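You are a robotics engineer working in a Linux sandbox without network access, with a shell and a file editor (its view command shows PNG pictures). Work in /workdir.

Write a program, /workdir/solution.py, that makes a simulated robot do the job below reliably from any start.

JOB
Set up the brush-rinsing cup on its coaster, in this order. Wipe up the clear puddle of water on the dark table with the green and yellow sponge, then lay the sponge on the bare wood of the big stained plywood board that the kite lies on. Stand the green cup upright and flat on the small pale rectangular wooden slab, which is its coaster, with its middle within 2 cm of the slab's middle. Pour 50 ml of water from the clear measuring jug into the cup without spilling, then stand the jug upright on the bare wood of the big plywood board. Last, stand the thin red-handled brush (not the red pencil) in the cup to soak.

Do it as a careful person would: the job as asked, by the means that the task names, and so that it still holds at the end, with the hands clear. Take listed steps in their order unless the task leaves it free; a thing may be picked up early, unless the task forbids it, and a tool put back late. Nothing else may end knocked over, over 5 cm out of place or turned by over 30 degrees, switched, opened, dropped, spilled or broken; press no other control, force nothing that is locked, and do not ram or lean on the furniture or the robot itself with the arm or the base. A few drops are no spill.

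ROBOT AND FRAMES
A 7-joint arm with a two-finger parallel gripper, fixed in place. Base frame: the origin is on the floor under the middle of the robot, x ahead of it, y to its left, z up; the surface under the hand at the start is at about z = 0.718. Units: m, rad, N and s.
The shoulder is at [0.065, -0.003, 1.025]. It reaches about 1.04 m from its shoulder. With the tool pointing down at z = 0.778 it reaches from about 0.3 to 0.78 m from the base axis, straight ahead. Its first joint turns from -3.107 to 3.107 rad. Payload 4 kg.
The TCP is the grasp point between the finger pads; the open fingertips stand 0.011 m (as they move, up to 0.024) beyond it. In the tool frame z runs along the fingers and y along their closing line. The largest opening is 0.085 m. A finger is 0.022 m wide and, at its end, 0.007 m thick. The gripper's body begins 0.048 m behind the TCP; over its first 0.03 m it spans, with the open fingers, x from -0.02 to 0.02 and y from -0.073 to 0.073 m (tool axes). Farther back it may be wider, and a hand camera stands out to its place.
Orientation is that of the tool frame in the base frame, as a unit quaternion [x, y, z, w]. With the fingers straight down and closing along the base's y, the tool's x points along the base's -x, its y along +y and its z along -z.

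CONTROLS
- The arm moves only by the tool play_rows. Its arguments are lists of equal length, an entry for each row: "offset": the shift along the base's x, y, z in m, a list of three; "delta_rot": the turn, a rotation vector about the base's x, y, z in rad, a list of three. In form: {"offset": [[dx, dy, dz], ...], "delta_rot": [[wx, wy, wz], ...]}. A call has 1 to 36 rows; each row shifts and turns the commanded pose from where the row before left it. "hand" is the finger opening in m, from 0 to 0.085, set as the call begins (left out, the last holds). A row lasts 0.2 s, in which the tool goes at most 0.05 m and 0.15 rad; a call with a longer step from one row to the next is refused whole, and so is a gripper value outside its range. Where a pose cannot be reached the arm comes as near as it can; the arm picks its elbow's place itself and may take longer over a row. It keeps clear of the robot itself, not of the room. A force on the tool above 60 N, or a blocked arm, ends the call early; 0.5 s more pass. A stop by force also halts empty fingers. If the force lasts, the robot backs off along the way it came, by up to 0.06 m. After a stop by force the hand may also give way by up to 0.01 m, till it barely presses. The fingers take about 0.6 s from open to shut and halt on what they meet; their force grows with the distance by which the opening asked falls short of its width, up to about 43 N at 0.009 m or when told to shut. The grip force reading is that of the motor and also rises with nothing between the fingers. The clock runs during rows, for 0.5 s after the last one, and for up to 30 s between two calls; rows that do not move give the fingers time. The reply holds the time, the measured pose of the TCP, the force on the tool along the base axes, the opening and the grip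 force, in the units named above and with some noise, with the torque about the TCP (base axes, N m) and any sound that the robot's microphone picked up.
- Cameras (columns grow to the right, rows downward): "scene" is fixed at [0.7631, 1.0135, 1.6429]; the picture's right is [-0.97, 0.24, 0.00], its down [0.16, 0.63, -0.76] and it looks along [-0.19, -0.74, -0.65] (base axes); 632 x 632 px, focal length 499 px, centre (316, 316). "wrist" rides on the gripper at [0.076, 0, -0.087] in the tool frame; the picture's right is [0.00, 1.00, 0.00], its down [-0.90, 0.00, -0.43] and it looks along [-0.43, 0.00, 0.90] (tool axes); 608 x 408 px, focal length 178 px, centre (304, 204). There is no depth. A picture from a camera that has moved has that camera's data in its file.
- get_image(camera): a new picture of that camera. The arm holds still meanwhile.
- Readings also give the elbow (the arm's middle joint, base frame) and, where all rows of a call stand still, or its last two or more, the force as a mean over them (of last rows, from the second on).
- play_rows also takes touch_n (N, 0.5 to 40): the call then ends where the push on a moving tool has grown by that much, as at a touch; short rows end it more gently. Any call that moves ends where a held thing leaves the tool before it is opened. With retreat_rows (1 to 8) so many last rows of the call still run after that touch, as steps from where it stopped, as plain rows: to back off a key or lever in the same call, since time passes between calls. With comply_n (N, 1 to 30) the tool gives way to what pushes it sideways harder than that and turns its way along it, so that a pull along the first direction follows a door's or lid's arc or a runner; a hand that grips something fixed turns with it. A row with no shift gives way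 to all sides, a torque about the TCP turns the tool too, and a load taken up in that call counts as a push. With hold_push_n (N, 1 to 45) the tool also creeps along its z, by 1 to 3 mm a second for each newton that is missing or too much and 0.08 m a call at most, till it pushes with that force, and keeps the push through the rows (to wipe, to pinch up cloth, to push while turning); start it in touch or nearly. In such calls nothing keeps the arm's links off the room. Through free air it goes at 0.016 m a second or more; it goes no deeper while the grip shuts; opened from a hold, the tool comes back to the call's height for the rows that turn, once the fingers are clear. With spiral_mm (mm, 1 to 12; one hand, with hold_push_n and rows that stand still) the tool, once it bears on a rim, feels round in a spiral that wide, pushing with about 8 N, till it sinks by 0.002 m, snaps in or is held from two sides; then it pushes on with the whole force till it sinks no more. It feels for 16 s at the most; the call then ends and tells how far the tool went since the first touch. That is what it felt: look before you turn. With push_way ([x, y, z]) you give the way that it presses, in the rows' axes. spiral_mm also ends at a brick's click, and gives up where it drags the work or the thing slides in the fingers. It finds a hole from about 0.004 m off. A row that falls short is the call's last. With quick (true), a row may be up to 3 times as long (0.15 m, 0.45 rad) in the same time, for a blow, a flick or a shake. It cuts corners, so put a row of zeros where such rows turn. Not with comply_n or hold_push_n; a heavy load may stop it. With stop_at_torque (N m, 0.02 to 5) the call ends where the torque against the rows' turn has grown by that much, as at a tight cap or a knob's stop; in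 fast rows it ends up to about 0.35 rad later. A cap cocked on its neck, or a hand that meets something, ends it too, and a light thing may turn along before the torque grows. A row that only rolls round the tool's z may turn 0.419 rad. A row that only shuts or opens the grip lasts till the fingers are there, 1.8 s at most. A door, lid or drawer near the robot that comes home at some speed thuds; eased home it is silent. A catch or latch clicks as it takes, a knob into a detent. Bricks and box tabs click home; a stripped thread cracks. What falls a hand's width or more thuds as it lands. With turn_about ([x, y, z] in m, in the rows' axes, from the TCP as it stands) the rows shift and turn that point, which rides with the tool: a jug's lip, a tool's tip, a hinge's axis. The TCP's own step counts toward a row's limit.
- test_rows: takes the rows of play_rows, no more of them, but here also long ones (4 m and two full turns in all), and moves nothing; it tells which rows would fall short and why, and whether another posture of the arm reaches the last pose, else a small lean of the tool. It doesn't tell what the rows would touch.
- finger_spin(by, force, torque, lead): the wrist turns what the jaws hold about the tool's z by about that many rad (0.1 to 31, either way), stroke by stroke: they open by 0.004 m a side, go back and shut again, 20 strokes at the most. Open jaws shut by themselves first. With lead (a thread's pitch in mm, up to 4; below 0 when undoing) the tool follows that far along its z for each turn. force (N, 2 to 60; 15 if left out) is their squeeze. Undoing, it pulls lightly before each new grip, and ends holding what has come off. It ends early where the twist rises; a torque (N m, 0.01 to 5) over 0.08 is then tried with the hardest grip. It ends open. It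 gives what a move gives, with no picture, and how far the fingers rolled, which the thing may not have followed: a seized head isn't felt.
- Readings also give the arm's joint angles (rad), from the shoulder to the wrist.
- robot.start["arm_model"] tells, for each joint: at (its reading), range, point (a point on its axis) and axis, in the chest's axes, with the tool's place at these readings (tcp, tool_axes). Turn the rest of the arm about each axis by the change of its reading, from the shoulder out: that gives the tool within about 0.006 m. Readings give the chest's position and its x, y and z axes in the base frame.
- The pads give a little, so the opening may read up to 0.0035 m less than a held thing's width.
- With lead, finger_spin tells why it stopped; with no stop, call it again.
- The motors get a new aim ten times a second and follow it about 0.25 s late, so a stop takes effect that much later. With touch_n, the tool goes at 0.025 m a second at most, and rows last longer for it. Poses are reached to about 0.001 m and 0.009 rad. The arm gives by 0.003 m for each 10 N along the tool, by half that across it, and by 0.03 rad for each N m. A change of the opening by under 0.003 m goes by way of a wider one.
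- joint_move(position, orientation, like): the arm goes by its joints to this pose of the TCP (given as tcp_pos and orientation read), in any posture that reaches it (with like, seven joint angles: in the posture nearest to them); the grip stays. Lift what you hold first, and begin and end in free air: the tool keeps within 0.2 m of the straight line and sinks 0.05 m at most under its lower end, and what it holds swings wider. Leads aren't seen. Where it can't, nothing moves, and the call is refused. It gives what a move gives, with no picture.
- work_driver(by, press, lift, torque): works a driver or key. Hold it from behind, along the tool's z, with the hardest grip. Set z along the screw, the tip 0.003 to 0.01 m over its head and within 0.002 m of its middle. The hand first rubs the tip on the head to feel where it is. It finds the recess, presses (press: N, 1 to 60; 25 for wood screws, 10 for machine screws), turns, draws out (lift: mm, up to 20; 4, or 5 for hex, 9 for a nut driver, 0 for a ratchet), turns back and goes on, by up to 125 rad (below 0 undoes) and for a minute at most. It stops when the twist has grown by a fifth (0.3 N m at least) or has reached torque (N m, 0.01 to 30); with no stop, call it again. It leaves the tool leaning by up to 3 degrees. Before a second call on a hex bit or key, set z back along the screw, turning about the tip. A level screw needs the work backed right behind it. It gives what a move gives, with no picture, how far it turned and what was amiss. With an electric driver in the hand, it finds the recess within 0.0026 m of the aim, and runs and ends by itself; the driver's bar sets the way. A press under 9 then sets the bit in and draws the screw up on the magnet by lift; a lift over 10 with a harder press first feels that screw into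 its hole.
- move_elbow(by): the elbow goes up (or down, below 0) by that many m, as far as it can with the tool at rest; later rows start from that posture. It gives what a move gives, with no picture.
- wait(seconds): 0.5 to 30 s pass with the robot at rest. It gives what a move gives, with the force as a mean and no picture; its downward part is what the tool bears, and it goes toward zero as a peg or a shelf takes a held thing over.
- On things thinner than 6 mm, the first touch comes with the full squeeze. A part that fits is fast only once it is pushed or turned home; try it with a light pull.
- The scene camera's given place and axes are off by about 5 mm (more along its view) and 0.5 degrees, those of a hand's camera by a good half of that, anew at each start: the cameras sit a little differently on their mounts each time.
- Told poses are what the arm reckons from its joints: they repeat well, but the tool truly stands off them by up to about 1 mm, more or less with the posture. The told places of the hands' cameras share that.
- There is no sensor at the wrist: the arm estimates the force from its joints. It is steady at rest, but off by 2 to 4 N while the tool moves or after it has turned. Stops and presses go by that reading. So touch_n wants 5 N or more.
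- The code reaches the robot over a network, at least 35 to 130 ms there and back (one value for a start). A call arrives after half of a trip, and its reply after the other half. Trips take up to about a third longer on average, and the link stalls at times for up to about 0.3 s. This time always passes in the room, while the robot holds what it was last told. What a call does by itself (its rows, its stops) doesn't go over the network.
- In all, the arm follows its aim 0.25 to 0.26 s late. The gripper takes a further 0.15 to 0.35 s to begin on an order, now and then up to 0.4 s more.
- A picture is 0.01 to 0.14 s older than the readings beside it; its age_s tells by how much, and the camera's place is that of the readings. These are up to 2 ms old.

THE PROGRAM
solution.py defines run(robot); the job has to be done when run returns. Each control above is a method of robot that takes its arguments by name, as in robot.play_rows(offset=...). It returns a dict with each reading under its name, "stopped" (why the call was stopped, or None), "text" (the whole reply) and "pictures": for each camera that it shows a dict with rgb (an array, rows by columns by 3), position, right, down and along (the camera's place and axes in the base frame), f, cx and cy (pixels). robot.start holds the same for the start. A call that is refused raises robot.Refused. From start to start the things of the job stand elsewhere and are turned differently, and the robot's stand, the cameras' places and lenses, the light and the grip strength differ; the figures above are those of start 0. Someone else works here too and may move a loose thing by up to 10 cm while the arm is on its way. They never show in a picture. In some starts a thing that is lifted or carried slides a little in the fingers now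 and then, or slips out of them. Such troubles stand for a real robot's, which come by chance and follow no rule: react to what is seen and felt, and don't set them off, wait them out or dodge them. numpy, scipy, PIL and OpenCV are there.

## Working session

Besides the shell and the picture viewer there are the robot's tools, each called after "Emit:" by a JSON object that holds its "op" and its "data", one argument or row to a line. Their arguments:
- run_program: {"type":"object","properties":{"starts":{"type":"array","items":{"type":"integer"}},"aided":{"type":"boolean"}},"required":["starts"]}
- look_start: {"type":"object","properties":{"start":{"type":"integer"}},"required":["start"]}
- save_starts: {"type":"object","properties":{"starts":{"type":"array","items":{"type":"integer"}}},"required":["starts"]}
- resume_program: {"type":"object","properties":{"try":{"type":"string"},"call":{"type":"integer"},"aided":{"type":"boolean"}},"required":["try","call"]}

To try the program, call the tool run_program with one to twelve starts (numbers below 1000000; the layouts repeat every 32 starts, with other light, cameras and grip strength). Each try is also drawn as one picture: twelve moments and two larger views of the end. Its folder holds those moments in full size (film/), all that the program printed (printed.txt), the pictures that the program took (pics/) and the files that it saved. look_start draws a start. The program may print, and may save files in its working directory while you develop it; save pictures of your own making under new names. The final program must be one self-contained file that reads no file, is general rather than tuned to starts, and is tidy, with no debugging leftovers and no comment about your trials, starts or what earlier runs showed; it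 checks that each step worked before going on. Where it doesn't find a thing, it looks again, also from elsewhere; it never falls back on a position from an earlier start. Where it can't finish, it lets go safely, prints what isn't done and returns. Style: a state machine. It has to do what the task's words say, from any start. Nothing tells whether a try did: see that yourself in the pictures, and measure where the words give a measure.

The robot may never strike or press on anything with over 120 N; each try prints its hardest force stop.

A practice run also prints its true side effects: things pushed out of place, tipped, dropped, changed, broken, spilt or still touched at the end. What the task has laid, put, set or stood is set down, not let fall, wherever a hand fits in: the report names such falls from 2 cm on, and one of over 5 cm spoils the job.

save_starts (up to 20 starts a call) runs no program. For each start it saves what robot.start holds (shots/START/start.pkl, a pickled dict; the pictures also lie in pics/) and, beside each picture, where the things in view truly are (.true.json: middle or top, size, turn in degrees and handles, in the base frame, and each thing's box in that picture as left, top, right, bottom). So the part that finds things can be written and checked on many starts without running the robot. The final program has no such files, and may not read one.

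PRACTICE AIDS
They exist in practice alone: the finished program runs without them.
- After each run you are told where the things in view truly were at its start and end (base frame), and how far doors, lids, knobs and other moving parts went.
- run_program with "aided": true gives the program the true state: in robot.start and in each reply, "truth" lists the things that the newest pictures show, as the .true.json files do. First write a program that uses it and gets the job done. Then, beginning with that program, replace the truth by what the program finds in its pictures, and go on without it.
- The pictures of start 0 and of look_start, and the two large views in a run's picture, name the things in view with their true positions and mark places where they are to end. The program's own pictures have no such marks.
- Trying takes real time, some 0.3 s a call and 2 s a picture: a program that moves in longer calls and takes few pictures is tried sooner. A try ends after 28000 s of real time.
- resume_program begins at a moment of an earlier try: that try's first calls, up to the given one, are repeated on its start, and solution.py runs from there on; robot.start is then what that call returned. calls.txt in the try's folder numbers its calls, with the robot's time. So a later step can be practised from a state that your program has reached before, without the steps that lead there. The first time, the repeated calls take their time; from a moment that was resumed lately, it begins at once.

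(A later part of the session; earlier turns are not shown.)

```bash
cd /workdir/dev; sed -n 1,400p parts/60_job.py
```

```text
# ---------------------------------------------------------------- plans

def rim_grip(degrees_from_spout, camera_side, height, lean=0.0):
    """A pinch on the jug's wall. Held by its narrow handle, the jug twists in a weak grip."""
    return (standing([0, 0], 0, np.radians(degrees_from_spout))
            @ Pose([0.0497, 0, 0], turn([0, 0.06, 0]))
            @ Pose([0, 0, height], tool_axes(camera_side * np.pi / 2, lean)))


SPONGE_GRIPS = [(abs(lean) + 2 * abs(cant),
                 Pose([0, 0, Sponge.HEIGHT + 0.001], tool_axes(yaw, lean) @ turn([cant, 0, 0])))
                for yaw in (0, np.pi) for lean in (0, 0.2, -0.2, 0.4, -0.4)
                for cant in (0, 0.15, -0.15)]
RIM_GRIPS = [rim_grip(place, side, 0.135, lean) for lean in (0, 0.35, -0.35) for side in (1, -1)
             for place in (-135, -100, -65, 65, 100, 135)]
POURING_GRIPS = [(0, rim_grip(-150 * side, side, 0.118)) for side in (1, -1)]
SOAKING_GRIPS = [(5 * abs(back - 0.13) + 0.5 * (0.45 - lean),
                  Pose([-back, 0, -0.003], tool_axes(0, lean)) @ Pose(-PAD_CORNER))
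                 for back in (0.115, 0.13, 0.145) for lean in (0.45, 0.25, 0.05)]
SHIFTING_GRIPS = [(5 * abs(back - 0.11) + abs(lean),
                   Pose([-back, 0, -0.003], tool_axes(yaw, lean))
                   @ Pose(-PAD_CORNER * [np.sign(lean), 1, 1]))
                  for back in np.arange(0.05, 0.165, 0.015) for yaw in (0, np.pi)
                  for lean in (0, 0.25, -0.25, 0.5, -0.5)]
STAND_OFF = Pose([0, 0, -0.075])
ALL_ROUND = np.radians(np.arange(-180, 180, 10))


def plan_grasp(hand, thing, grips, opening, pose=None, dearest=np.inf):
    """Of (cost, grip) pairs, the tool's pose for the one that suits best; or None."""
    options = []
    for cost, grip in grips:
        grasp = (pose or thing.pose) @ grip
        ready = grasp @ STAND_OFF
        descent = [ready.raised_to(z) for z in np.arange(hand.OVER_ALL, ready.p[2], -0.06)]
        options.append((cost + 0.03 * hand.arm.pose.gap_to(grasp)[1],
                        [grasp, grasp.shifted(0.04 * UP), grasp.shifted(0.1 * UP), ready, *descent]))
    poses = hand.easiest(options, hand.spheres(opening), thing, dearest=dearest)
    return poses and poses[0]


def plan_setting(hand, spot, z, yaws):
    """The tool's pose that has the held thing upright at a spot, turned as suits best."""
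    options = []
    for yaw in yaws:
        goal = hand.carrying(standing(spot, z, yaw))
        options.append((0.1 * hand.arm.pose.gap_to(goal)[1],
                        [goal.shifted(0.04 * UP), goal.shifted(0.1 * UP), goal, goal @ STAND_OFF]))
    poses = hand.easiest(options, hand.spheres(WIDEST), from_here=True)
    if poses is None:
        raise Trouble(f"the hand can't set the {hand.held.name} down there")
    return poses[2]


def free_places(hand, ground, thing, yaws, near=None):
    """Poses on the bare table with room for a thing, the nearest first."""
    obstacles, middle = hand.obstacles(thing), thing.shape.mean(0)
    near = thing.middle() if near is None else near
    for shift in sorted(patch(*[np.arange(-0.24, 0.25, 0.04)] * 2, 0), key=np.linalg.norm):
        for yaw in yaws:
            pose = standing(near + shift - turn(yaw * UP) @ middle,
                            TABLE_Z - thing.shape[:, 2].min(), yaw)
            points = pose(thing.surface)
            if (ground.grid.read(ground.table, points).min() > 0.5
                    and obstacles.query(points)[0].min() > 0.02):
                yield pose


def plan_jug_turn(hand, ground, jug):
    """A grip on the rim, and the poses through which the jug goes till it is easy to take."""
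    def passage(target, swing):
        start = jug.pose.shifted(0.035 * UP)
        there = Pose(target.p + 0.035 * UP, start.R)
        slide = np.linspace(0, 1, int(apart(start.p, there.p) / 0.03) + 2)
        return ([start.toward(there, share) for share in slide]
                + [there @ Pose([0, 0, 0], turn(angle * UP))
                   for angle in np.linspace(0, swing, int(abs(swing) / 0.25) + 2)])

    pivot, outward = hand.kinematics.pivot, hand.outward(jug.pose.p)
    handy = pivot + np.clip(apart(jug.pose.p, pivot), 0.5, 0.62) * heading(outward)
    yaws = sorted(outward + np.array([-0.7, 0, 0.7]), key=lambda yaw: abs(wrap(yaw - jug.pose.yaw)))
    for dearest in (0.5, 1.5):
        for target in itertools.islice(free_places(hand, ground, jug, yaws, handy), 30):
            if not plan_grasp(hand, jug, POURING_GRIPS, 0.035, target, dearest=0.4):
                continue
            short = wrap(target.yaw - jug.pose.yaw)
            for swing in (short, short - np.copysign(2 * np.pi, short)):
                way = passage(target, swing)
                if hand.obstacles(jug).query([pose(jug.surface) for pose in way[1:]])[0].min() < 0.01:
                    continue
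                options = [(0.2 * abs(grip.R[2, 0]),
                            [jug.pose @ grip @ STAND_OFF] + [p @ grip for p in [jug.pose, *way, target]]
                            + [target @ grip @ STAND_OFF]) for grip in RIM_GRIPS]
                poses = hand.easiest(options, hand.spheres(0.035), jug, dearest=dearest)
                if poses:
                    return jug.pose.inverse() @ poses[1], way + [target]
    raise Trouble("there is no way to turn the jug")


def plan_strokes(hand, slab, wet, margin):
    """Tool poses that lead the held sponge over these wet places, past the things round them."""
    sponge, obstacles = hand.held, hand.obstacles(slab)
    grid = Grid(wet.min(0) - 0.045, wet.max(0) + 0.045, 0.004)
    centres = grid.points(TABLE_Z).reshape(-1, 3)
    outline = rectangle(Sponge.LENGTH, Sponge.WIDTH, 0)
    wet = wet[::len(wet) // 300 + 1]
    scored = []
    for yaw in ALL_ROUND:
        flat = standing([0, 0], 0, yaw)
        tool = hand.carrying(flat)
        joints = hand.kinematics.solve(tool.shifted(centres.mean(0)))
        if joints is None:
            continue
        spheres = hand.spheres(hand.arm.gap, sponge, hand.hold)
        free = centres[slab.distance(centres[:, None] + flat(outline)).min(1) > margin]
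        distance = obstacles.query(free[:, None] + tool(spheres[:, :3]), distance_upper_bound=0.07)[0]
        free = free[(distance - spheres[:, 3]).min(1) > 0.003]
        if len(free):
            local = np.abs((wet - free[:, None, :2]) @ flat.R[:2, :2])
            depth = np.minimum(([Sponge.LENGTH / 2, Sponge.WIDTH / 2] - local).min(-1), 0.012)
            merit = (100 * depth.max(0).mean() + 20 * depth.max(0).min()
                     - 0.02 * hand.arm.pose.gap_to(tool)[1] - 0.3 * hand.kinematics.strain(joints[None]))
            scored.append((merit, (tool, free, depth)))
    if not scored:
        raise Trouble("the sponge can't get at the water")
    tool, free, depth = best_of(scored)
    DBG("strokes", round(np.degrees(tool.yaw)), depth.max(0).min().round(4))
    return [tool.shifted(p) for p in round_trip(free, depth >= depth.max(0) - 0.002, wet.mean(0))]


def round_trip(places, covers, middle):
    """A tour through neighbouring places, from the middle out and back, that covers all."""
    stops, left = [], np.ones(covers.shape[1], bool)
    while left.any():
        stops.append(np.argmax(covers[:, left].sum(1) - np.hypot(*(places[:, :2] - middle).T)))
        left &= ~covers[stops[-1]]
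    tree, home = cKDTree(places), places[stops[0]]
    ring = sorted(stops[1:], key=lambda stop: bearing(places[stop] - home))
    links, tour = tree.sparse_distance_matrix(tree, 0.0095).tocsr(), stops[:1]
    for stop in [*ring, *ring[:1], *tree.query(home + circle(0.008, 0, 4))[1], stops[0]]:
        onward = csgraph.dijkstra(links, indices=stop, return_predecessors=True)[1]
        while onward[tour[-1]] >= 0:
            tour.append(onward[tour[-1]])
    return places[tour]


class Pouring:
    """The jug's poses at the cup, from upright to pouring, on the side that suits the arm."""

    RESTING, READY, STEEPEST = np.radians([22, 58, 86])
    TILTS = np.radians([0, 22, 40, 55, 70, 90])
    LIP_SETBACKS = [0.07, 0.04, 0.02, 0.009, 0.006, 0.006]
    LIP_HEIGHTS = [0.125, 0.135, 0.08, 0.042, 0.02, 0.014]

    def __init__(self, hand, cup):
        self.hand, self.cup, self.last_pose = hand, cup, None
        options = []
        for self.yaw in ALL_ROUND:
            poses = [self.at(tilt) for tilt in np.linspace(0, self.STEEPEST, 7)]
            options.append((0.05 * hand.arm.pose.gap_to(poses[0])[1]
                            + 0.2 * apart(hand.arm.pose.p, poses[0].p), poses))
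        spheres = hand.spheres(hand.arm.gap, hand.held, hand.hold)
        poses = hand.easiest(options, spheres, cup, from_here=True)
        if poses is None:
            raise Trouble("the arm can't tip the jug over the cup")
        self.yaw = (poses[0] @ hand.hold).yaw
        DBG("pouring", np.degrees(self.yaw).round())

    def at(self, tilt):
        R = turn(self.yaw * UP) @ turn([0, tilt, 0])
        lip = (self.cup.pose.p + (Cup.HEIGHT + np.interp(tilt, self.TILTS, self.LIP_HEIGHTS)) * UP
               - np.interp(tilt, self.TILTS, self.LIP_SETBACKS) * heading(self.yaw))
        return self.hand.carrying(Pose(lip - R @ Jug.LIP, R))

    def tip_to(self, tilt, spin=0.22):
        arm = self.hand.arm
        tilts = np.linspace((arm.pose @ self.hand.hold).tilt, tilt, 9)[1:]
        arm.move([self.at(step) for step in tilts], speed=0.07, spin=spin)

    def pour_at(self, tilt):
        """Tips the jug this far, lets the water run off, and tips it back."""
        arm = self.hand.arm
        try:
            self.tip_to(tilt, spin=0.06)
            arm.wait(3.0)
            self.last_pose = arm.pose
        finally:
            self.tip_to(self.READY, spin=0.12)
        arm.wait(1.0)

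    def last_tilt(self):
        """The tilt of the last pour, had the jug then sat in the fingers as it does now."""
        return (self.last_pose @ self.hand.hold).tilt if self.last_pose else self.STEEPEST


class Dosing:
    """Keeps count of the millilitres poured, and tells how far to tip the jug next."""

    DOSE, TOLERANCE, LARGEST_STEP = 50.0, 3.5, 22.0
    ML_PER_RAD = np.degrees(15.0)
    FIRST_TILT, TILT_DOUBT = np.radians([70, 2])

    def __init__(self):
        self.first_content, self.poured, self.tilt, self.stalls = None, 0.0, None, 0

    def note(self, content):
        if self.tilt is None:
            self.first_content = content
        else:
            before, self.poured = self.poured, content - self.first_content
            self.stalls = self.stalls + 1 if self.poured < before + 1.5 else 0
        DBG("CONTENT", round(content, 1), "poured", round(self.poured, 1), "after", self.tilt and np.degrees(self.tilt).round(2))

    def is_done(self):
        return self.poured > self.DOSE - self.TOLERANCE

    def doubt_tilt(self):
        """In a new grip, the same tilt may be a steeper one."""
        if self.tilt is not None:
            self.tilt -= self.TILT_DOUBT

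    def next_tilt(self, last_at_most):
        if self.tilt is None:
            self.tilt = self.FIRST_TILT
        else:
            step = min(self.DOSE - self.poured + 2.5 * min(self.stalls, 2), self.LARGEST_STEP)
            self.tilt = min(min(self.tilt, last_at_most) + step / self.ML_PER_RAD, Pouring.STEEPEST)
        return self.tilt


# ---------------------------------------------------------------- the job

class State(enum.Enum):
    SURVEY = "look the table over"
    TAKE_SPONGE = "take the sponge"
    WIPE = "wipe up the puddle"
    LAY_SPONGE = "lay the sponge on the board"
    TAKE_CUP = "take the cup"
    STAND_CUP = "stand the cup on its coaster"
    TAKE_JUG = "take the jug"
    TURN_JUG = "bring the jug within easy reach"
    POUR = "pour 50 ml into the cup"
    STAND_JUG = "stand the jug on the board"
    TAKE_BRUSH = "take the brush"
    SHIFT_BRUSH = "lay the brush where it is at hand"
    SOAK_BRUSH = "stand the brush in the cup"
    INSPECT = "look the work over"
    PUT_BACK = "put down what the hand holds"
    RECOVER = "get clear"
    GIVE_UP = "let go safely"
    END = "end"


class Job:
    """The state machine. Each state is a method of that name, which returns the next state."""

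    MOST_VISITS = 8
    LOOKOUTS = [(0.36, 0.50, 0.4, 0.2), (0.33, 0.22, 0.0, 0.15), (0.33, -0.10, 0.0, 0.15),
                (0.50, 0.40, 0.6, 0.3), (0.57, 0.12, 0.0, 0.3)]

    def __init__(self, robot):
        self.arm = Arm(robot)
        self.slab, self.jug, self.brush = Slab(), Jug(), Brush()
        self.cup, self.sponge = Cup(self.slab), Sponge(self.slab)
        self.things = [self.slab, self.cup, self.jug, self.sponge, self.brush]
        self.hand, self.ground = Hand(self.arm, self.things), Ground()
        self.steps = {State.WIPE: (self.sponge, State.TAKE_SPONGE),
                      State.LAY_SPONGE: (self.sponge, State.TAKE_SPONGE),
                      State.STAND_CUP: (self.cup, State.TAKE_CUP),
                      State.POUR: (self.jug, State.TAKE_JUG),
                      State.STAND_JUG: (self.jug, State.TAKE_JUG),
                      State.SOAK_BRUSH: (self.brush, State.TAKE_BRUSH)}
        self.done, self.visits = set(), collections.Counter()
        self.puddle, self.passes, self.doubted_place = None, 0, np.zeros(3)
        self.dosing = Dosing()

    def run(self):
        state = State.SURVEY
        while state is not State.END:
            self.visits[state] += 1
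            if self.visits[state] > self.MOST_VISITS:
                state = State.GIVE_UP
            DBG("==", state.name, self.arm.reading["t"])
            try:
                state = getattr(self, state.name.lower())()
            except Exception as trouble:
                print(f"Could not {state.value}: {trouble}")
                state = State.END if state is State.GIVE_UP else State.RECOVER
        undone = [step.value for step in self.steps if step not in self.done]
        print("Not done: " + "; ".join(undone) if undone else "The job is done.")

    def next_state(self):
        if self.puddle is None:
            return State.SURVEY
        for step, (thing, taking) in self.steps.items():
            if step not in self.done:
                if self.hand.held is thing:
                    return step
                return State.PUT_BACK if self.hand.held else taking
        return State.INSPECT

    def finish(self, step, holds=True):
        """Notes whether a step's result holds, and goes on with the first one that doesn't."""
        (self.done.add if holds else self.done.discard)(step)
        return self.next_state()

    # ------------------------------------------------------------ looking

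    def search(self, thing, views, **options):
        spared = [self.slab, self.brush] if thing is self.slab else self.things
        return thing.search([self.hand.unblocked(view, *spared) for view in views], **options)

    def sight(self, thing, *views, anywhere=False):
        """Notes where these views show a thing. Tells whether they do."""
        pose = self.search(thing, views, anywhere=anywhere)
        thing.pose = pose or thing.pose
        return pose is not None

    def notice_moves(self, view):
        """Follows the things that someone has moved, as far as this view shows them well."""
        for thing in self.hand.others():
            if view.covers(thing.body()) > 0.3:
                pose = self.search(thing, [view], least_agreement=0.7)
                if pose and view.covers(pose(thing.shape)) > 0.9 and apart(pose.p, thing.pose.p) > 0.015:
                    print(f"The {thing.name} is no longer where it was.")
                    thing.pose = pose

    def has_moved(self, thing, view):
        """Whether a last look casts doubt on a thing's place. No place is doubted twice."""
        if thing.seems_unmoved(view) or apart(thing.pose.p, self.doubted_place) < 0.004:
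            return False
        self.doubted_place = thing.pose.p
        return True

    def lookouts(self):
        """Pictures from all over the table, from other places each time round."""
        wander = self.visits[State.RECOVER]
        for x, y, yaw, lean in self.LOOKOUTS:
            shift = 0.03 * min(wander, 1) * heading(2.4 * wander)
            self.hand.travel(Pose([x, y, TABLE_Z + 0.32] + shift,
                                  tool_axes(yaw + 0.3 * np.sin(2 * wander), lean)))
            yield self.arm.look()

    def locate(self, thing):
        """Finds a thing anew: from above its last place, from higher up, then from all over."""
        def views():
            if thing.pose is not None:
                for roll, higher in (0, 0), (0.9, 0.08), (-0.9, 0.08):
                    yield self.hand.look_down_on(thing.middle(), roll, higher), False
            for view in self.lookouts():
                yield view, True

        expected = thing.pose
        for view, anywhere in views():
            self.notice_moves(view)
            if self.sight(thing, view, anywhere=anywhere):
                if not anywhere and apart(thing.pose.p, expected.p) < 0.04:
                    return view
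                view = self.hand.look_down_on(thing.middle())
                if self.sight(thing, view):
                    return view
        raise Trouble(f"the {thing.name} is not to be found")

    def survey(self):
        self.arm.gains = np.ones(3)
        views = list(self.lookouts())
        self.arm.gains = colour_gains(views)
        for view in views:
            view.rgb *= self.arm.gains.astype(np.float32)
        for thing in self.slab, self.cup:
            if not any(self.sight(thing, view) for view in views):
                raise Trouble(f"the {thing.name} is not to be found")
        between = (self.slab.pose.p + self.cup.pose.p) / 2
        close_views = [self.hand.look_down_on(between, roll, -0.045) for roll in (-2.0, -0.5, 1.2)]
        self.arm.mount = fit_mount(views + close_views, [self.slab, self.cup])
        for thing in self.things:
            if not self.sight(thing, *views, *close_views) and thing is not self.brush:
                self.locate(thing)
        for view in views:
            self.ground.map_board(self.hand.unblocked(view))
        self.ground.board_spot([])
        views += close_views
        clear_views = [self.hand.unblocked(view) for view in views]
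        puddles = find_water(clear_views, Grid(AREA_LOW, AREA_HIGH, 0.002), 0.0018)
        if not puddles:
            raise Trouble("the puddle is not to be found")
        self.puddle = puddles[0]
        DBG("puddle", len(self.puddle), self.puddle.mean(0))
        self.ground.map_table(views, clear_views, self.puddle)
        return self.next_state()

    # ------------------------------------------------------------ taking and setting down

    def close_in(self, thing, grips, opening):
        """Brings the open fingers before a thing, and starts over if it is moved meanwhile.

        Returns the tool's pose for the grip.
        """
        def plan():
```

```bash
cd /workdir/dev; sed -n 400,740p parts/60_job.py
```

```text
        def plan():
            grasp = plan_grasp(self.hand, thing, grips, opening)
            if grasp is None:
                raise Trouble(f"the hand can't get at the {thing.name}")
            return grasp

        grasp, confirmed = plan(), False
        for _ in range(4):
            self.hand.approach(grasp @ STAND_OFF, opening)
            in_sight = self.sight(thing, self.arm.look()) or confirmed
            if not in_sight:
                self.locate(thing)
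            planned, grasp = grasp, plan()
            distance, angle = planned.gap_to(grasp)
            confirmed = distance < 0.012 and angle < 0.2
            if in_sight and confirmed:
                self.arm.move([grasp @ Pose([0, 0, -0.045])], speed=0.08)
                self.make_sure_of(thing, grasp)
                return grasp
        raise Trouble(f"the {thing.name} does not stay in one place")

    def make_sure_of(self, thing, grasp):
        if self.has_moved(thing, self.arm.look()):
            self.arm.move([grasp @ STAND_OFF], speed=0.06)
            raise Trouble(f"the {thing.name} is no longer before the fingers")

    def enclose(self, thing, grasp):
        if not self.arm.follow([grasp], speed=0.025, touch_n=8):
            self.arm.move([grasp @ STAND_OFF], speed=0.06)
            raise Trouble("the fingers met something")
        self.make_sure_of(thing, grasp)

    def set_down(self, goal, opening, tolerance=0.02):
        """Lowers the held thing until it rests, and lets go if that is where it should rest."""
        if self.hand.touch_down(goal) > tolerance:
            self.hand.lift(0.04)
            raise Trouble(f"the {self.hand.held.name} came to bear too high up")
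        self.arm.play([self.arm.pose.shifted(0.001 * UP)])
        self.hand.let_go(opening, 0.075)

    def put_back(self):
        hand, thing, place = self.hand, self.hand.held, self.hand.taken_at
        if hand.obstacles(self.slab).query(place(thing.surface))[0].min() < 0.005:
            place = next(free_places(hand, self.ground, thing, [place.yaw]), place)
        for _ in range(2):
            above = hand.carrying(place).shifted(0.07 * UP)
            hand.go(above, above.p[2])
            with contextlib.suppress(Trouble):
                hand.check_hold()
        hand.touch_down(hand.carrying(place))
        hand.let_go(min(self.arm.gap + 0.03, WIDEST), 0.075)
        for thing in self.slab, self.cup:
            self.locate(thing)
        return self.next_state()

    def recover(self):
        hand = self.hand
        self.arm.wait(0.5)
        if hand.held and hand.feels_load():
            return State.PUT_BACK
        if hand.held:
            print(f"The {hand.held.name} has left the fingers.")
        if hand.held or self.arm.pose.p[2] < Hand.OVER_ALL:
            hand.let_go(min(self.arm.gap + 0.025, WIDEST), 0.04)
        return self.next_state()

    def give_up(self):
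        if self.hand.held and self.hand.feels_load():
            self.put_back()
        self.hand.let_go(min(self.arm.gap + 0.025, WIDEST), 0.04)
        self.hand.rise()
        return State.END

    # ------------------------------------------------------------ sponge

    def take_sponge(self):
        self.locate(self.sponge)
        self.enclose(self.sponge, self.close_in(self.sponge, SPONGE_GRIPS, WIDEST))
        self.hand.shut_on(self.sponge, 0.74 * Sponge.WIDTH, (0.65 * Sponge.WIDTH, Sponge.WIDTH))
        self.hand.lift(0.035)
        self.hand.check_hold()
        return self.next_state()

    def water_left(self):
        """The places of the puddle that two new pictures show wet, and their area."""
        hand, middle = self.hand, self.puddle.mean(0)
        points = np.c_[self.puddle, np.full(len(self.puddle), TABLE_Z)][::10]
        views = []
        for _ in range(2):
            views.append(hand.look_at(points, self.arm.pose.R, self.skimming_height(),
                                      [self.slab], views[0] if views else None))
            hand.check_hold(views[-1])
            self.notice_moves(views[-1])
        grid = Grid.around(middle, 0.12, 0.001)
        patches = find_water([hand.unblocked(view) for view in views], grid, 1e-5)
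        near = [p for p in patches if cKDTree(self.puddle).query(p.mean(0))[0] < 0.035]
        DBG("water", [(len(p), p.mean(0).round(3).tolist()) for p in near])
        wet = np.vstack(near + [np.empty((0, 2))])
        return wet, len(wet) * grid.step ** 2

    def skimming_height(self):
        """The tool's height that has the held thing a little above the table."""
        return self.hand.carrying(standing([0, 0], TABLE_Z + 0.035)).p[2]

    def wipe(self):
        wet, area = self.water_left()
        if self.passes and area < (0.4e-4 if self.passes < 4 else 3e-4):
            return self.finish(State.WIPE)
        if not self.passes:
            wet = np.vstack([wet, self.puddle])
        strokes = plan_strokes(self.hand, self.slab, wet, 0.001 - 0.002 * min(self.passes, 3))
        self.hand.go(strokes[0].shifted(0.025 * UP), self.skimming_height())
        height = self.hand.touch_down(strokes[0])
        self.arm.wait(1.5)
        self.arm.move([pose.shifted(height * UP) for pose in strokes], speed=0.025)
        self.passes += 1
        self.hand.lift(0.035)
        return State.WIPE

    def lay_sponge(self):
        hand, ground, sponge = self.hand, self.ground, self.sponge

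        def choose():
            taken = [(thing.middle(), 0.09) for thing in hand.others()]
            if State.STAND_JUG not in self.done:
                taken.append((ground.board_spot([]), 0.1))
            spot = ground.board_spot(taken)
            return spot, plan_setting(hand, spot, BOARD_Z, ALL_ROUND)

        spot, goal = choose()
        view = hand.look_at(circle(0.055, 0) + at_height(spot, BOARD_Z), goal.R,
                            self.skimming_height() + 0.01)
        hand.check_hold(view)
        ground.map_board(hand.unblocked(view))
        spot, goal = choose()
        hand.go(goal.shifted(0.025 * UP), self.skimming_height() + 0.01)
        self.set_down(goal, WIDEST)
        self.locate(sponge)
        return self.finish(State.LAY_SPONGE, ground.is_on_board(sponge))

    # ------------------------------------------------------------ cup

    def take_cup(self):
        self.locate(self.slab)
        self.locate(self.cup)
        sideways = wrap(2 * bearing(self.cup.pose.p - self.slab.pose.p) - np.pi) / 2
        grips = [(0.1 * abs(wrap(yaw - sideways)), Pose([0, 0, Cup.HEIGHT - 0.018], tool_axes(yaw)))
                 for yaw in ALL_ROUND]
        self.enclose(self.cup, self.close_in(self.cup, grips, WIDEST))
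        self.hand.shut_on(self.cup, 0.069, (0.072, 0.082))
        self.hand.lift(0.03)
        self.hand.check_hold()
        return self.next_state()

    def stand_cup(self):
        hand, slab, level = self.hand, self.slab, TABLE_Z + Slab.HEIGHT
        top = slab.pose(rectangle(0.9 * Slab.LENGTH, 0.9 * Slab.WIDTH, Slab.HEIGHT))
        goal = plan_setting(hand, slab.pose.p, level, ALL_ROUND)
        hand.go(goal.shifted(0.022 * UP), self.skimming_height())
        view = self.arm.look()
        hand.check_hold(view)
        if not slab.looks_right([hand.unblocked(view, slab)], slab.pose):
            wider = top + 0.6 * (top - top.mean(0))
            if not self.sight(slab, hand.look_at(wider, goal.R, self.skimming_height(), self.things)):
                raise Trouble("the slab is not where it was")
            if apart(slab.pose.p, top.mean(0)) > 0.005:
                return State.STAND_CUP
        goal = hand.carrying(standing(slab.pose.p, level, (self.arm.pose @ hand.hold).yaw))
        hand.go(goal.shifted(0.022 * UP), self.skimming_height())
        self.set_down(goal, WIDEST)
        return self.finish(State.STAND_CUP, self.cup_is_centred(self.locate(self.cup), 0.012))

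    def cup_is_centred(self, view, within=0.018):
        self.sight(self.slab, view)
        DBG("cup off centre", apart(self.cup.pose.p, self.slab.pose.p))
        return apart(self.cup.pose.p, self.slab.pose.p) < within

    # ------------------------------------------------------------ jug

    def take_jug(self):
        self.locate(self.jug)
        if not plan_grasp(self.hand, self.jug, POURING_GRIPS, 0.035, dearest=0.75):
            return State.TURN_JUG
        self.enclose(self.jug, self.close_in(self.jug, POURING_GRIPS, 0.035))
        self.hand.shut_on(self.jug, 0.0, (0.002, 0.012))
        self.hand.lift(0.03)
        self.hand.check_hold()
        return self.next_state()

    def turn_jug(self):
        hand, planned_for = self.hand, self.jug.pose
        grip, way = plan_jug_turn(hand, self.ground, self.jug)
        grasp = self.close_in(self.jug, [(0, grip)], 0.035)
        if apart(self.jug.pose.p, planned_for.p) > 0.012:
            self.arm.move([grasp @ STAND_OFF])
            return State.TAKE_JUG
        self.enclose(self.jug, grasp)
        hand.shut_on(self.jug, 0.0, (-0.002, 0.009))
        hand.lift(0.035)
        self.arm.move([hand.carrying(pose) for pose in way[1:-1]], speed=0.09, spin=0.5)
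        self.set_down(hand.carrying(way[-1]), 0.035)
        return State.TAKE_JUG

    def pour(self):
        """Tips the jug a little further each time, and reads the cup's level in between."""
        hand, cup = self.hand, self.cup
        pouring = Pouring(hand, cup)
        hand.go(pouring.at(0), pouring.at(0).p[2])
        hand.check_hold()
        self.dosing.doubt_tilt()
        for _ in range(14):
            pouring.tip_to(Pouring.RESTING)
            self.arm.wait(1.0)
            view = self.arm.look()
            if hand.check_hold(view) and hand.shift_from(hand.first_hold) > 0.025:
                raise Trouble("the jug has slid too far in the fingers")
            if not self.sight(cup, view):
                raise Trouble("the cup is not where it was")
            if not self.cup_is_centred(view):
                return self.finish(State.STAND_CUP, False)
            self.dosing.note(cup.content(view))
            if self.dosing.is_done():
                print(f"Poured {self.dosing.poured:.0f} ml.")
                pouring.tip_to(0)
                return self.finish(State.POUR)
            pouring.tip_to(Pouring.READY)
            if not self.has_moved(cup, self.arm.look()):
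                pouring.pour_at(self.dosing.next_tilt(pouring.last_tilt()))
        raise Trouble("the water in the cup does not rise as it should")

    def stand_jug(self):
        hand, jug = self.hand, self.jug

        def choose():
            return self.ground.board_spot([(thing.middle(), 0.07) for thing in hand.others()])

        spot = choose()
        goal = plan_setting(hand, spot, BOARD_Z, hand.outward(spot) + np.linspace(-0.6, 0.6, 7))
        hand.go(goal.shifted(0.035 * UP), goal.p[2] + 0.07)
        view = self.arm.look()
        self.notice_moves(view)
        if apart(choose(), spot) > 0.015:
            return State.STAND_JUG
        if hand.check_hold(view):
            goal = hand.carrying(standing(spot, BOARD_Z, (self.arm.pose @ hand.hold).yaw))
            self.arm.move([goal.shifted(0.035 * UP)], **hand.pace)
        self.set_down(goal, 0.035)
        self.locate(jug)
        return self.finish(State.STAND_JUG, self.ground.is_on_board(jug))

    # ------------------------------------------------------------ brush

    def pinch_brush(self, grips):
        grasp = self.close_in(self.brush, grips, 0.024)
        self.arm.move([grasp.shifted(0.02 * UP)], speed=0.08)
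        self.hand.touch_down(grasp)
        self.arm.play([self.arm.pose.shifted(0.0012 * UP)])
        self.make_sure_of(self.brush, grasp)
        self.hand.shut_on(self.brush, 0.0, (0.003, 0.011))
        self.hand.lift(0.03)

    def take_brush(self):
        if not self.cup_is_centred(self.locate(self.cup)):
            return self.finish(State.STAND_CUP, False)
        if self.visits[State.SOAK_BRUSH] and self.brush.stands_in(self.cup, self.views_of_cup()):
            return self.finish(State.SOAK_BRUSH)
        self.locate(self.brush)
        if not plan_grasp(self.hand, self.brush, SOAKING_GRIPS, 0.024, dearest=1.0):
            return State.SHIFT_BRUSH
        self.pinch_brush(SOAKING_GRIPS)
        self.hand.check_hold()
        return self.next_state()

    def shift_brush(self):
        hand, brush = self.hand, self.brush
        self.pinch_brush(SHIFTING_GRIPS)
        yaws = brush.pose.yaw + np.radians([0, 45, -45, 90, -90, 135, -135, 180])
        for place in free_places(hand, self.ground, brush, yaws):
            goal = hand.carrying(place)
            if (plan_grasp(hand, brush, SOAKING_GRIPS, 0.024, place, dearest=0.6)
                    and hand.easiest([(0, [goal @ STAND_OFF, goal])], hand.spheres(0.024), dearest=1.0)
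                    and hand.way_to(goal.shifted(0.025 * UP), self.arm.pose.p[2])):
                hand.go(goal.shifted(0.025 * UP), self.arm.pose.p[2])
                self.set_down(goal, 0.024)
                return State.TAKE_BRUSH
        raise Trouble("no place on the table is free for the brush")

    def soak_brush(self):
        hand, cup = self.hand, self.cup

        def inside(yaw):
            """The tool's pose with the brush leaning in the cup much as it will rest there."""
            tip = cup.pose.p + 0.015 * heading(yaw) + (Cup.FLOOR + 0.004) * UP
            return hand.carrying(Pose(tip, turn(yaw * UP) @ turn([0, np.radians(63), 0])))

        clear = (Cup.HEIGHT + 0.025) * UP
        options = [(0.05 * self.arm.pose.gap_to(goal)[1], [goal.shifted(clear), goal, goal @ STAND_OFF])
                   for goal in map(inside, ALL_ROUND)]
        poses = hand.easiest(options, hand.spheres(0.03), cup, from_here=True)
        if poses is None:
            raise Trouble("the hand can't get to the cup")
        yaw = (poses[1] @ hand.hold).yaw
        hand.go(poses[0], self.arm.pose.p[2])
        view = self.arm.look()
        hand.check_hold(view)
        if self.has_moved(cup, hand.unblocked(view, *self.things)):
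            raise Trouble("the cup is not where it was")
        goal = inside(yaw)
        self.arm.move([goal.shifted(clear)], speed=0.05)
        self.arm.follow([goal], speed=0.025, touch_n=8)
        if (self.arm.pose.p[2] > goal.p[2] + 0.015
                or self.has_moved(cup, hand.unblocked(self.arm.look(), *self.things))):
            hand.lift(0.1)
            raise Trouble("the brush did not get into the cup")
        self.arm.grip(0.012)
        hand.let_go(0.03, 0.075)
        return self.finish(State.SOAK_BRUSH)

    def views_of_cup(self):
        """Two pictures of the cup, from either side."""
        cup, hand = self.cup, self.hand
        aside = 0.07 * heading(hand.outward(cup.pose.p) + np.pi / 2)
        views = [hand.look_down_on(cup.pose.p + side * aside) for side in (1, -1)]
        return views if self.sight(cup, *views) else [self.locate(cup)]

    def inspect(self):
        views = self.views_of_cup()
        self.finish(State.STAND_CUP, self.cup_is_centred(views[0]))
        self.finish(State.SOAK_BRUSH, self.brush.stands_in(self.cup, views))
        for step, thing in (State.STAND_JUG, self.jug), (State.LAY_SPONGE, self.sponge):
            self.locate(thing)
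            self.finish(step, self.ground.is_on_board(thing))
        state = self.next_state()
        return State.END if state is State.INSPECT else state


def run(robot):
    Job(robot).run()
```

```bash
cd /workdir/dev; cat lg.sh lc.sh; ls ../runs | tail -20; cut -c1-260 ../runs/022_start34/log.txt | head -70; cat mk/out.txt
```

```text
#!/bin/sh
# lg.sh run start : short log
grep -v "^slab (\|^cup (\|^jug (\|^sponge (\|^brush [0-9]\|^     \.\|^easiest\|^level\|^jug in hand\|^cup under\|^cup off" /workdir/runs/$(printf %03d $1)_start$2/log.txt | tr '\n' ';' | sed 's/;== /\n/g; s/  */ /g; s/np.float64//g' | cut -c1-${3:-1500}; echo
#!/bin/sh
# lc.sh run start from to
sed -n "/$3/,/$4/p" /workdir/runs/$(printf %03d $1)_start$2/log.txt | sed 's/np.float64//g; s/q \[[^]]*\]//; s/  */ /g' | cut -c1-${5:-150}
018_start21
018_start22
018_start24
018_start25
019_start27
019_start29
019_start30
019_start31
019_start32
019_start33
020_start33
021_start33
022_start34
022_start35
022_start36
022_start37
022_start38
022_start39
022_start40
022_start41
== SURVEY 0.0
     . 1 6.4 [0.3592, 0.5003, 1.0375] F [0.8, -0.5, -2.5] g 0.0852 0.0 q [1.0, 0.6, -0.3, 1.1, 0.3, 1.3, -0.8]  
   pic 0
     . 3 9.1 [0.33, 0.22, 1.0385] F [0.2, -0.6, -3.1] g 0.0852 0.1 q [0.6, 0.0, -0.2, 1.9, 0.1, 1.1, -0.8]  
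   pic 1
     . 5 11.9 [0.3298, -0.1001, 1.0381] F [1.3, -0.2, -2.8] g 0.0852 0.0 q [0.1, -0.2, 0.5, 2.0, 0.0, 1.1, 0.3]  
     . 6 14.1 [0.3299, -0.1003, 1.0378] F [0.9, -0.5, -3.0] g 0.0852 0.0 q [-0.4, -0.1, 0.0, 2.0, -0.1, 1.1, 0.4] posture 
   pic 2
     . 8 18.2 [0.5001, 0.3999, 1.0373] F [0.3, 0.0, -1.9] g 0.0852 0.0 q [0.5, 0.5, -0.4, 1.3, 0.3, 1.1, -0.3]  
     . 9 20.0 [0.4996, 0.4002, 1.0385] F [0.7, -1.2, -2.2] g 0.0852 0.0 q [0.8, 0.5, 0.0, 1.3, 0.0, 1.1, -0.2] posture 
   pic 3
     . 11 22.6 [0.5708, 0.1196, 1.0375] F [0.7, 0.3, -3.3] g 0.0852 0.1 q [0.4, 0.3, 0.2, 1.6, 0.0, 1.0, -0.2]  
   pic 4
slab (np.float64(0.47), [0.6803, 0.2477, 0.718], np.float64(-0.3), False)
slab (np.float64(0.98), [0.3522, 0.2036, 0.718], np.float64(-0.1), True)
cup (np.float64(0.92), [0.321, 0.4036, 0.718], np.float64(0.0), True)
     . 13 26.1 [0.3024, 0.3813, 0.9527] F [1.3, 1.2, -2.8] g 0.0852 0.0 q [1.4, 0.5, 0.5, 1.6, -0.2, 1.2, -2.0]  
     . 14 28.2 [0.3037, 0.3818, 0.9527] F [0.3, -1.3, -2.1] g 0.0852 0.1 q [1.1, 0.5, 0.1, 1.6, 0.1, 1.2, -2.2] posture 
   pic 5
     . 16 31.6 [0.2553, 0.2756, 0.9531] F [1.3, 0.4, -1.6] g 0.0852 0.0 q [0.8, 0.1, -0.2, 2.0, 0.1, 0.9, -0.8]  
   pic 6
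     . 18 35.5 [0.3752, 0.227, 0.9532] F [-0.3, 0.0, -1.3] g 0.0852 0.0 q [0.2, 0.3, -0.4, 1.8, 0.0, 1.0, 1.4]  
     . 19 37.2 [0.3741, 0.228, 0.9529] F [0.0, -0.1, -0.8] g 0.0852 0.0 q [0.5, 0.3, -0.1, 1.8, -0.1, 1.0, 1.5] posture 
   pic 7
mount [ 0.94 -0.83 -0.68 -3.56  2.64 -1.14] [0.39 0.76 0.99 1.   0.7  1.   0.48 0.56 0.56 0.81 1.   0.99 1.   0.98
 0.71]
slab (np.float64(0.99), [0.3513, 0.2011, 0.718], np.float64(-0.0), True) (np.float64(1.0), [0.3513, 0.2011, 0.718], np.float64(-0.0), True)
cup (np.float64(1.0), [0.3211, 0.4012, 0.718], np.float64(0.0), True) (np.float64(1.0), [0.3211, 0.4012, 0.718], np.float64(0.0), True)
jug (np.float64(1.0), [0.5448, 0.44, 0.718], np.float64(-148.1), True)
sponge (np.float64(0.84), [0.3523, -0.1637, 0.718], np.float64(52.1), True)
brush 1.0 0.134 [ 0.4986 -0.0553  0.7215]
brush 0.0 0.134 [0.3854 0.1221 0.7215]
best of [1.0]
puddle 1403 [0.26037349 0.30897648]
== TAKE_SPONGE 37.2
     . 21 44.9 [0.2743, -0.1204, 0.9991] F [0.7, 0.7, -2.7] g 0.0852 0.1 q [-0.0, -0.2, 0.4, 2.2, 0.1, 1.0, -0.1]  
PRINT Could not take the sponge: it found no way there; nothing moved
== RECOVER 44.9
     . 22 46.0 [0.2744, -0.1204, 0.9987] F [0.7, -0.1, -3.4] g 0.0852 0.0 q [-0.0, -0.2, 0.4, 2.2, 0.1, 1.0, -0.1] wait 
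== TAKE_SPONGE 46.0
     . 23 47.4 [0.2744, -0.1205, 0.9976] F [1.3, -0.2, -2.2] g 0.0852 0.0 q [-0.0, -0.2, 0.4, 2.2, 0.1, 1.0, -0.1]  
PRINT Could not take the sponge: it found no way there; nothing moved
== RECOVER 47.4
     . 24 48.5 [0.2744, -0.1204, 0.9977] F [1.4, -0.3, -2.5] g 0.0852 0.0 q [-0.0, -0.2, 0.4, 2.2, 0.1, 1.0, -0.1] wait 
== TAKE_SPONGE 48.5
     . 25 49.9 [0.2747, -0.1196, 0.9978] F [0.6, -0.2, -2.8] g 0.0852 0.0 q [-0.0, -0.2, 0.4, 2.2, 0.1, 1.0, -0.1]  
PRINT Could not take the sponge: it found no way there; nothing moved
== RECOVER 49.9
     . 26 51.0 [0.2747, -0.1196, 0.9978] F [0.5, 0.2, -2.8] g 0.0852 0.1 q [-0.0, -0.2, 0.4, 2.2, 0.1, 1.0, -0.1] wait 
== TAKE_SPONGE 51.0
     . 27 52.4 [0.2743, -0.1198, 0.9983] F [1.2, 0.2, -3.3] g 0.0852 0.0 q [-0.0, -0.2, 0.4, 2.2, 0.1, 1.0, -0.1]  
PRINT Could not take the sponge: it found no way there; nothing moved
== RECOVER 52.4
     . 28 53.6 [0.2744, -0.1198, 0.9983] F [1.0, 0.3, -3.3] g 0.0852 0.1 q [-0.0, -0.2, 0.4, 2.2, 0.1, 1.0, -0.1] wait 
== TAKE_SPONGE 53.6
     . 29 54.9 [0.2744, -0.1198, 0.9983] F [1.0, 0.3, -3.4] g 0.0852 0.0 q [-0.0, -0.2, 0.4, 2.2, 0.1, 1.0, -0.1]  
PRINT Could not take the sponge: it found no way there; nothing moved
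== RECOVER 54.9
     . 30 56.1 [0.2744, -0.1198, 0.9983] F [0.9, 0.5, -3.3] g 0.0852 0.1 q [-0.0, -0.2, 0.4, 2.2, 0.1, 1.0, -0.1] wait 
== TAKE_SPONGE 56.1
     . 31 57.4 [0.2741, -0.1206, 0.9983] F [1.4, 0.4, -3.4] g 0.0852 0.0 q [-0.0, -0.2, 0.4, 2.2, 0.1, 1.0, -0.1]  
PRINT Could not take the sponge: it found no way there; nothing moved
== RECOVER 57.4
     . 32 58.6 [0.2741, -0.1205, 0.9984] F [1.3, 0.5, -3.4] g 0.0852 0.3 q [-0.0, -0.2, 0.4, 2.2, 0.1, 1.0, -0.1] wait 
== TAKE_SPONGE 58.6
     . 33 60.0 [0.2744, -0.1196, 0.9973] F [0.8, 1.2, -2.1] g 0.0852 0.0 q [-0.0, -0.2, 0.4, 2.2, 0.1, 1.0, -0.1]  
PRINT Could not take the sponge: it found no way there; nothing moved
== RECOVER 60.0
     . 34 61.1 [0.2743, -0.1196, 0.9973] F [1.0, 1.1, -2.1] g 0.0852 0.0 q [-0.0, -0.2, 0.4, 2.2, 0.1, 1.0, -0.1] wait 
== TAKE_SPONGE 61.1
18 294 brush ['shift_brush'] (0.01, 'wipe') 13 ["stand the brush in the cup: the hand can't get to the cup"]
10 255 slab [] (0.003, 'wipe') 8 ["stand the cup on its coaster: the hand can't set the cup down there", 'FAIL']
24 326 cup [] (0.001, 'take_cup') 6 []
18 299 brush ['shift_brush'] (0.01, 'wipe') 10 ["stand the brush in the cup: the hand can't get to the cup"]
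7 245 slab ['turn_jug', 'shift_brush'] (0.003, 'wipe') 9 ["stand the brush in the cup: the hand can't get to the cup"]
352 runs; longest 18 turn 56 shift 52
```

```bash
cd /workdir/dev; cat parts/20_camera.py parts/22_edges.py
```

```text
# ---------------------------------------------------------------- pictures

class Grid:
    """A level raster in the base frame; rows run along x, columns along y."""

    def __init__(self, low, high, step):
        self.low, self.step = np.array(low[:2], float), step
        self.x, self.y = np.meshgrid(np.arange(low[0], high[0], step),
                                     np.arange(low[1], high[1], step), indexing="ij")

    @classmethod
    def around(cls, p, half, step):
        return cls(np.asarray(p[:2]) - half, np.asarray(p[:2]) + half, step)

    def points(self, z):
        return np.dstack([self.x, self.y, np.full_like(self.x, z)])

    def places(self, mask):
        return np.c_[self.x[mask], self.y[mask]]

    def peak(self, layer):
        cell = np.unravel_index(np.argmax(layer), layer.shape)
        return np.array([self.x[cell], self.y[cell]])

    def inside(self, polygon):
        corners = np.round((polygon - self.low)[:, ::-1] / self.step).astype(np.int32)
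        return cv2.fillPoly(np.zeros(self.x.shape, np.uint8), [corners], 1) > 0

    def distance_to(self, p):
        return np.hypot(self.x - p[0], self.y - p[1])

    def read(self, layer, points, outside=0.0):
        cells = (np.asarray(points)[..., :2] - self.low) / self.step
        return ndimage.map_coordinates(layer.astype(np.float32), np.moveaxis(cells, -1, 0),
                                       order=1, cval=outside)


def sample(image, uv):
    uv = np.asarray(uv, np.float32)
    flat = uv.reshape(-1, uv.shape[-2], 2)
    out = cv2.remap(image, flat, None, cv2.INTER_LINEAR, borderMode=cv2.BORDER_CONSTANT)
    return out.reshape(uv.shape[:-1] + image.shape[2:])


def blur(image, sigma):
    return cv2.GaussianBlur(image.astype(np.float32), (0, 0), sigma)


def disc(radius):
    size = 2 * int(round(radius)) + 1
    return cv2.getStructuringElement(cv2.MORPH_ELLIPSE, (size, size))


def morph(mask, operation, radius):
    return cv2.morphologyEx(mask.astype(np.uint8), operation, disc(radius)) > 0


def blobs(mask, least):
    labels, count = ndimage.label(mask)
    sizes = np.bincount(labels.ravel())
    return [labels == i for i in np.argsort(-sizes) if i and sizes[i] >= least]


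class View:
    """One picture with the place of its camera."""

    def __init__(self, picture, mount=None, gains=1.0, gap=None):
        self.rgb = (np.asarray(picture["rgb"]) * gains).astype(np.float32)
        axes = np.c_[picture["right"], picture["down"], picture["along"]]
        self.told = Pose(picture["position"], Rotation.from_matrix(axes).as_matrix())
        self.pose = self.told if mount is None else self.told.nudged(mount)
        self.f = float(picture["f"])
        self.centre = np.array([picture["cx"], picture["cy"]]) - 0.5
        self.open = np.zeros(self.rgb.shape[:2], np.float32)
        self.open[2:-2, 2:-2] = 1
        if gap is not None:
            self.hide_fingers(gap)

    def hide_fingers(self, gap):
        share = np.clip(gap / WIDEST, 0, 1)
        outline = share * FINGER_OUTLINE_OPEN + (1 - share) * FINGER_OUTLINE_SHUT
        for side in (-1, 1):
            corners = outline * [side, 1] * self.f + self.centre
            cv2.fillPoly(self.open, [np.round(corners).astype(np.int32)], 0)

    def without(self, *bodies):
        """The same view, but blind where these convex bodies are in the way."""
        view = copy.copy(self)
        view.open = self.open.copy()
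        for points in bodies:
            hull = cv2.convexHull(np.round(self.project(points)).astype(np.int32))
            cv2.fillPoly(view.open, [hull], 0)
            cv2.polylines(view.open, [hull], True, 0, 5)
        return view

    def project(self, points):
        local = (np.asarray(points, float) - self.pose.p) @ self.pose.R
        nearest = 0.02 * np.abs(local[..., :2]).max(-1, keepdims=True) + 1e-6
        return self.f * local[..., :2] / np.maximum(local[..., 2:], nearest) + self.centre

    def rays(self, uv):
        xy = (np.asarray(uv, float) - self.centre) / self.f
        return unit(np.concatenate([xy, np.ones_like(xy[..., :1])], -1) @ self.pose.R.T)

    def on_level(self, uv, z):
        """The points at height z that these pixels show."""
        rays = self.rays(uv)
        return self.pose.p + rays * (z - self.pose.p[2]) / np.minimum(rays[..., 2:], -1e-6)

    def shows(self, uv):
        return sample(self.open, uv) > 0.99

    def colours(self, points):
        """What the picture shows at these points, and which of them it covers."""
        uv = self.project(points)
        return sample(self.rgb, uv), self.shows(uv)

    def covers(self, points):
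        return float(self.shows(self.project(points)).mean())


def brightness(rgb):
    return np.log(rgb.mean(-1) + 20)


def greenness(rgb):
    return np.log((rgb[..., 1] + 8) / (rgb[..., 0] + 8))


def paleness(rgb):
    """Rises where clear plastic or water veils the brown wood, whatever the light."""
    return np.log((rgb[..., 2] + 8) / (rgb[..., 0] + 8))


def sheen(rgb):
    return np.log(rgb[..., 2] + 20) - 0.5 * np.log(rgb[..., 0] + 20)


def pale_lines(view):
    layer = paleness(view.rgb)
    return np.clip(blur(layer, 0.7) - blur(layer, 1.6), -0.03, 0.03) * view.open


def tealness(rgb):
    return (rgb[..., 1] + rgb[..., 2]) / 2 - rgb[..., 0]


def redness(rgb):
    return rgb[..., 0] - 1.25 * rgb[..., 1]


def sponginess(rgb):
    """High for both the green and the yellow of the sponge."""
    return 2 * greenness(rgb) - paleness(rgb)


def is_teal(rgb):
    return (greenness(rgb) > 0.25) & (paleness(rgb) > greenness(rgb) - 0.15) & (rgb[..., 1] > 35)


def is_sponge(rgb):
    return (sponginess(rgb) > 0.5) & (paleness(rgb) < greenness(rgb) - 0.2) & (rgb[..., 1] > 35)


def is_red(rgb):
    return (greenness(rgb) < -0.48) & (rgb[..., 0] > 70)


def is_pale_wood(rgb):
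    return (rgb.mean(-1) > 115) & (paleness(rgb) < -0.22) & (np.abs(greenness(rgb) + 0.13) < 0.13)


def is_bristle(rgb):
    return (rgb.mean(-1) > 115) & (paleness(rgb) < -0.08) & (np.abs(greenness(rgb) + 0.08) < 0.14)


def is_plywood(rgb):
    return (rgb.mean(-1) > 105) & (paleness(rgb) < -0.17) & (np.abs(greenness(rgb) + 0.1) < 0.1)


def is_table(rgb):
    return ((np.abs(brightness(rgb) - brightness(TABLE_COLOUR) + 0.1) < 0.4)
            & (np.abs(paleness(rgb) - paleness(TABLE_COLOUR)) < 0.14)
            & (np.abs(greenness(rgb) - greenness(TABLE_COLOUR) + 0.01) < 0.075))


def is_veiled(rgb):
    return (np.abs(paleness(rgb) + 0.13) < 0.19) & (np.abs(sponginess(rgb)) < 0.15)


def votes(views, test, points):
    """For each point: in how many views its colour passes the test, and how many show it."""
    passed, shown = 0, 0
    for view in views:
        rgb, seen = view.colours(points)
        passed, shown = passed + (test(rgb) & seen), shown + seen
    return passed, shown


def share_of(views, test, points):
    passed, shown = votes(views, test, points)
    return passed.sum() / max(shown.sum(), 1)


def colour_gains(views):
    """Factors that take the light's strength and cast out of the pictures."""
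    grid = Grid(AREA_LOW, AREA_HIGH, 0.005)
    rgb = np.vstack([rgb[seen] for rgb, seen in (v.colours(grid.points(TABLE_Z)) for v in views)])
    gains = TABLE_COLOUR.mean() / np.median(rgb.mean(-1))
    for _ in range(3):
        gains = TABLE_COLOUR / np.median(rgb[is_table(rgb * gains)], 0)
    return gains


def silhouette(view, pose, shape, count=90):
    """Points of a convex shape, spread evenly round its outline in this view."""
    uv = view.project(pose(shape))
    order = cv2.convexHull(uv.astype(np.float32), returnPoints=False).ravel()
    order = np.r_[order, order[0]]
    run = np.r_[0, np.cumsum(np.linalg.norm(np.diff(uv[order], axis=0), axis=1))]
    marks = np.linspace(0, run[-1], count, endpoint=False)
    return np.transpose([np.interp(marks, run, column) for column in shape[order].T])


def normals(uv):
    """Unit vectors that point out of a closed curve of pixels."""
    tangent = unit(np.roll(uv, -1, 0) - np.roll(uv, 1, 0) + 1e-9)
    normal = np.c_[tangent[:, 1], -tangent[:, 0]]
    return normal * np.sign(np.sum(normal * (uv - uv.mean(0))))


class Edge:
    """What an outline looks like in a picture: a fall from inside to outside, or a bright line."""

    STEP = 0.25

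    def __init__(self, view, layer, contrast, line=False, usable=True):
        self.view, self.layer, self.contrast = view, layer.astype(np.float32), contrast
        self.line, self.usable = line, usable

    def response(self, uv, normal, reach):
        """Offsets along the normals, and how strong the edge is there (1 is just enough)."""
        offsets = np.arange(-reach - 5, reach + 5.01, self.STEP)
        spots = uv[:, None] + offsets[:, None] * normal[:, None]
        along = (normal[:, ::-1] * [1, -1])[:, None]
        profile = np.mean([sample(self.layer, spots + k * along) for k in range(-2, 3)], 0)
        order = 2 if self.line else 1
        sigma = (1.0 if self.line else 0.8) / self.STEP
        strength = -ndimage.gaussian_filter1d(profile - profile.mean(1, keepdims=True), sigma,
                                              axis=1, order=order) / self.STEP ** order
        strength *= ndimage.minimum_filter1d(self.view.shows(spots), 21, axis=1)
        inner = np.abs(offsets) <= reach
        return offsets[inner], strength[:, inner] / self.contrast

    def find(self, uv, reach):
        """Where the edge runs near a closed curve: pixels, normals, and which of them count."""
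        normal = normals(uv)
        offsets, strength = self.response(uv, normal, reach)
        best = np.argmax(strength * (1 - 0.4 * (offsets / reach) ** 2), 1)
        best, rows = np.clip(best, 1, len(offsets) - 2), np.arange(len(uv))
        left, peak, right = (strength[rows, best + k] for k in (-1, 0, 1))
        fine = np.clip((right - left) / np.maximum(2 * (2 * peak - left - right), 1e-6), -2, 2)
        found = uv + (offsets[best] + fine * self.STEP)[:, None] * normal
        return found, normal, (peak > 1) & self.usable


def fit_outlines(edges, pixels, spread, reaches=(8, 5, 3, 2)):
    """Finds the step from a guess that lays its outlines on their edges.

    pixels(step) gives a closed curve for each edge; spread tells how far off each number may be.
    Returns the step and, for each edge, the share of its points that agree.
    """
    scale = np.diag(spread)[:, np.nonzero(spread)[0]]
    values = np.zeros(scale.shape[1])
    for reach in reaches:
        targets = [edge.find(uv, reach) for edge, uv in zip(edges, pixels(scale @ values))]

        def offsets(v):
            return [np.sum((uv - found) * normal, 1) * counts
                    for uv, (found, normal, counts) in zip(pixels(scale @ v), targets)]

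        values = optimize.least_squares(lambda v: np.concatenate(offsets(v) + [0.3 * v]), values,
                                        loss="cauchy", f_scale=0.2 * reach, max_nfev=20).x
    agreement = [np.mean((np.abs(e) < 1.0) & t[2]) for e, t in zip(offsets(values), targets)]
    return scale @ values, np.array(agreement)


def fit_pose(edges, curves, pose, spread, reaches=(8, 5, 3, 2)):
    """Moves a thing until its curves lie on their edges. Returns its pose and the agreement."""
    step, agreement = fit_outlines(
        edges, lambda s: [e.view.project(pose.nudged(s)(c)) for e, c in zip(edges, curves)],
        spread, reaches)
    return pose.nudged(step), agreement
```

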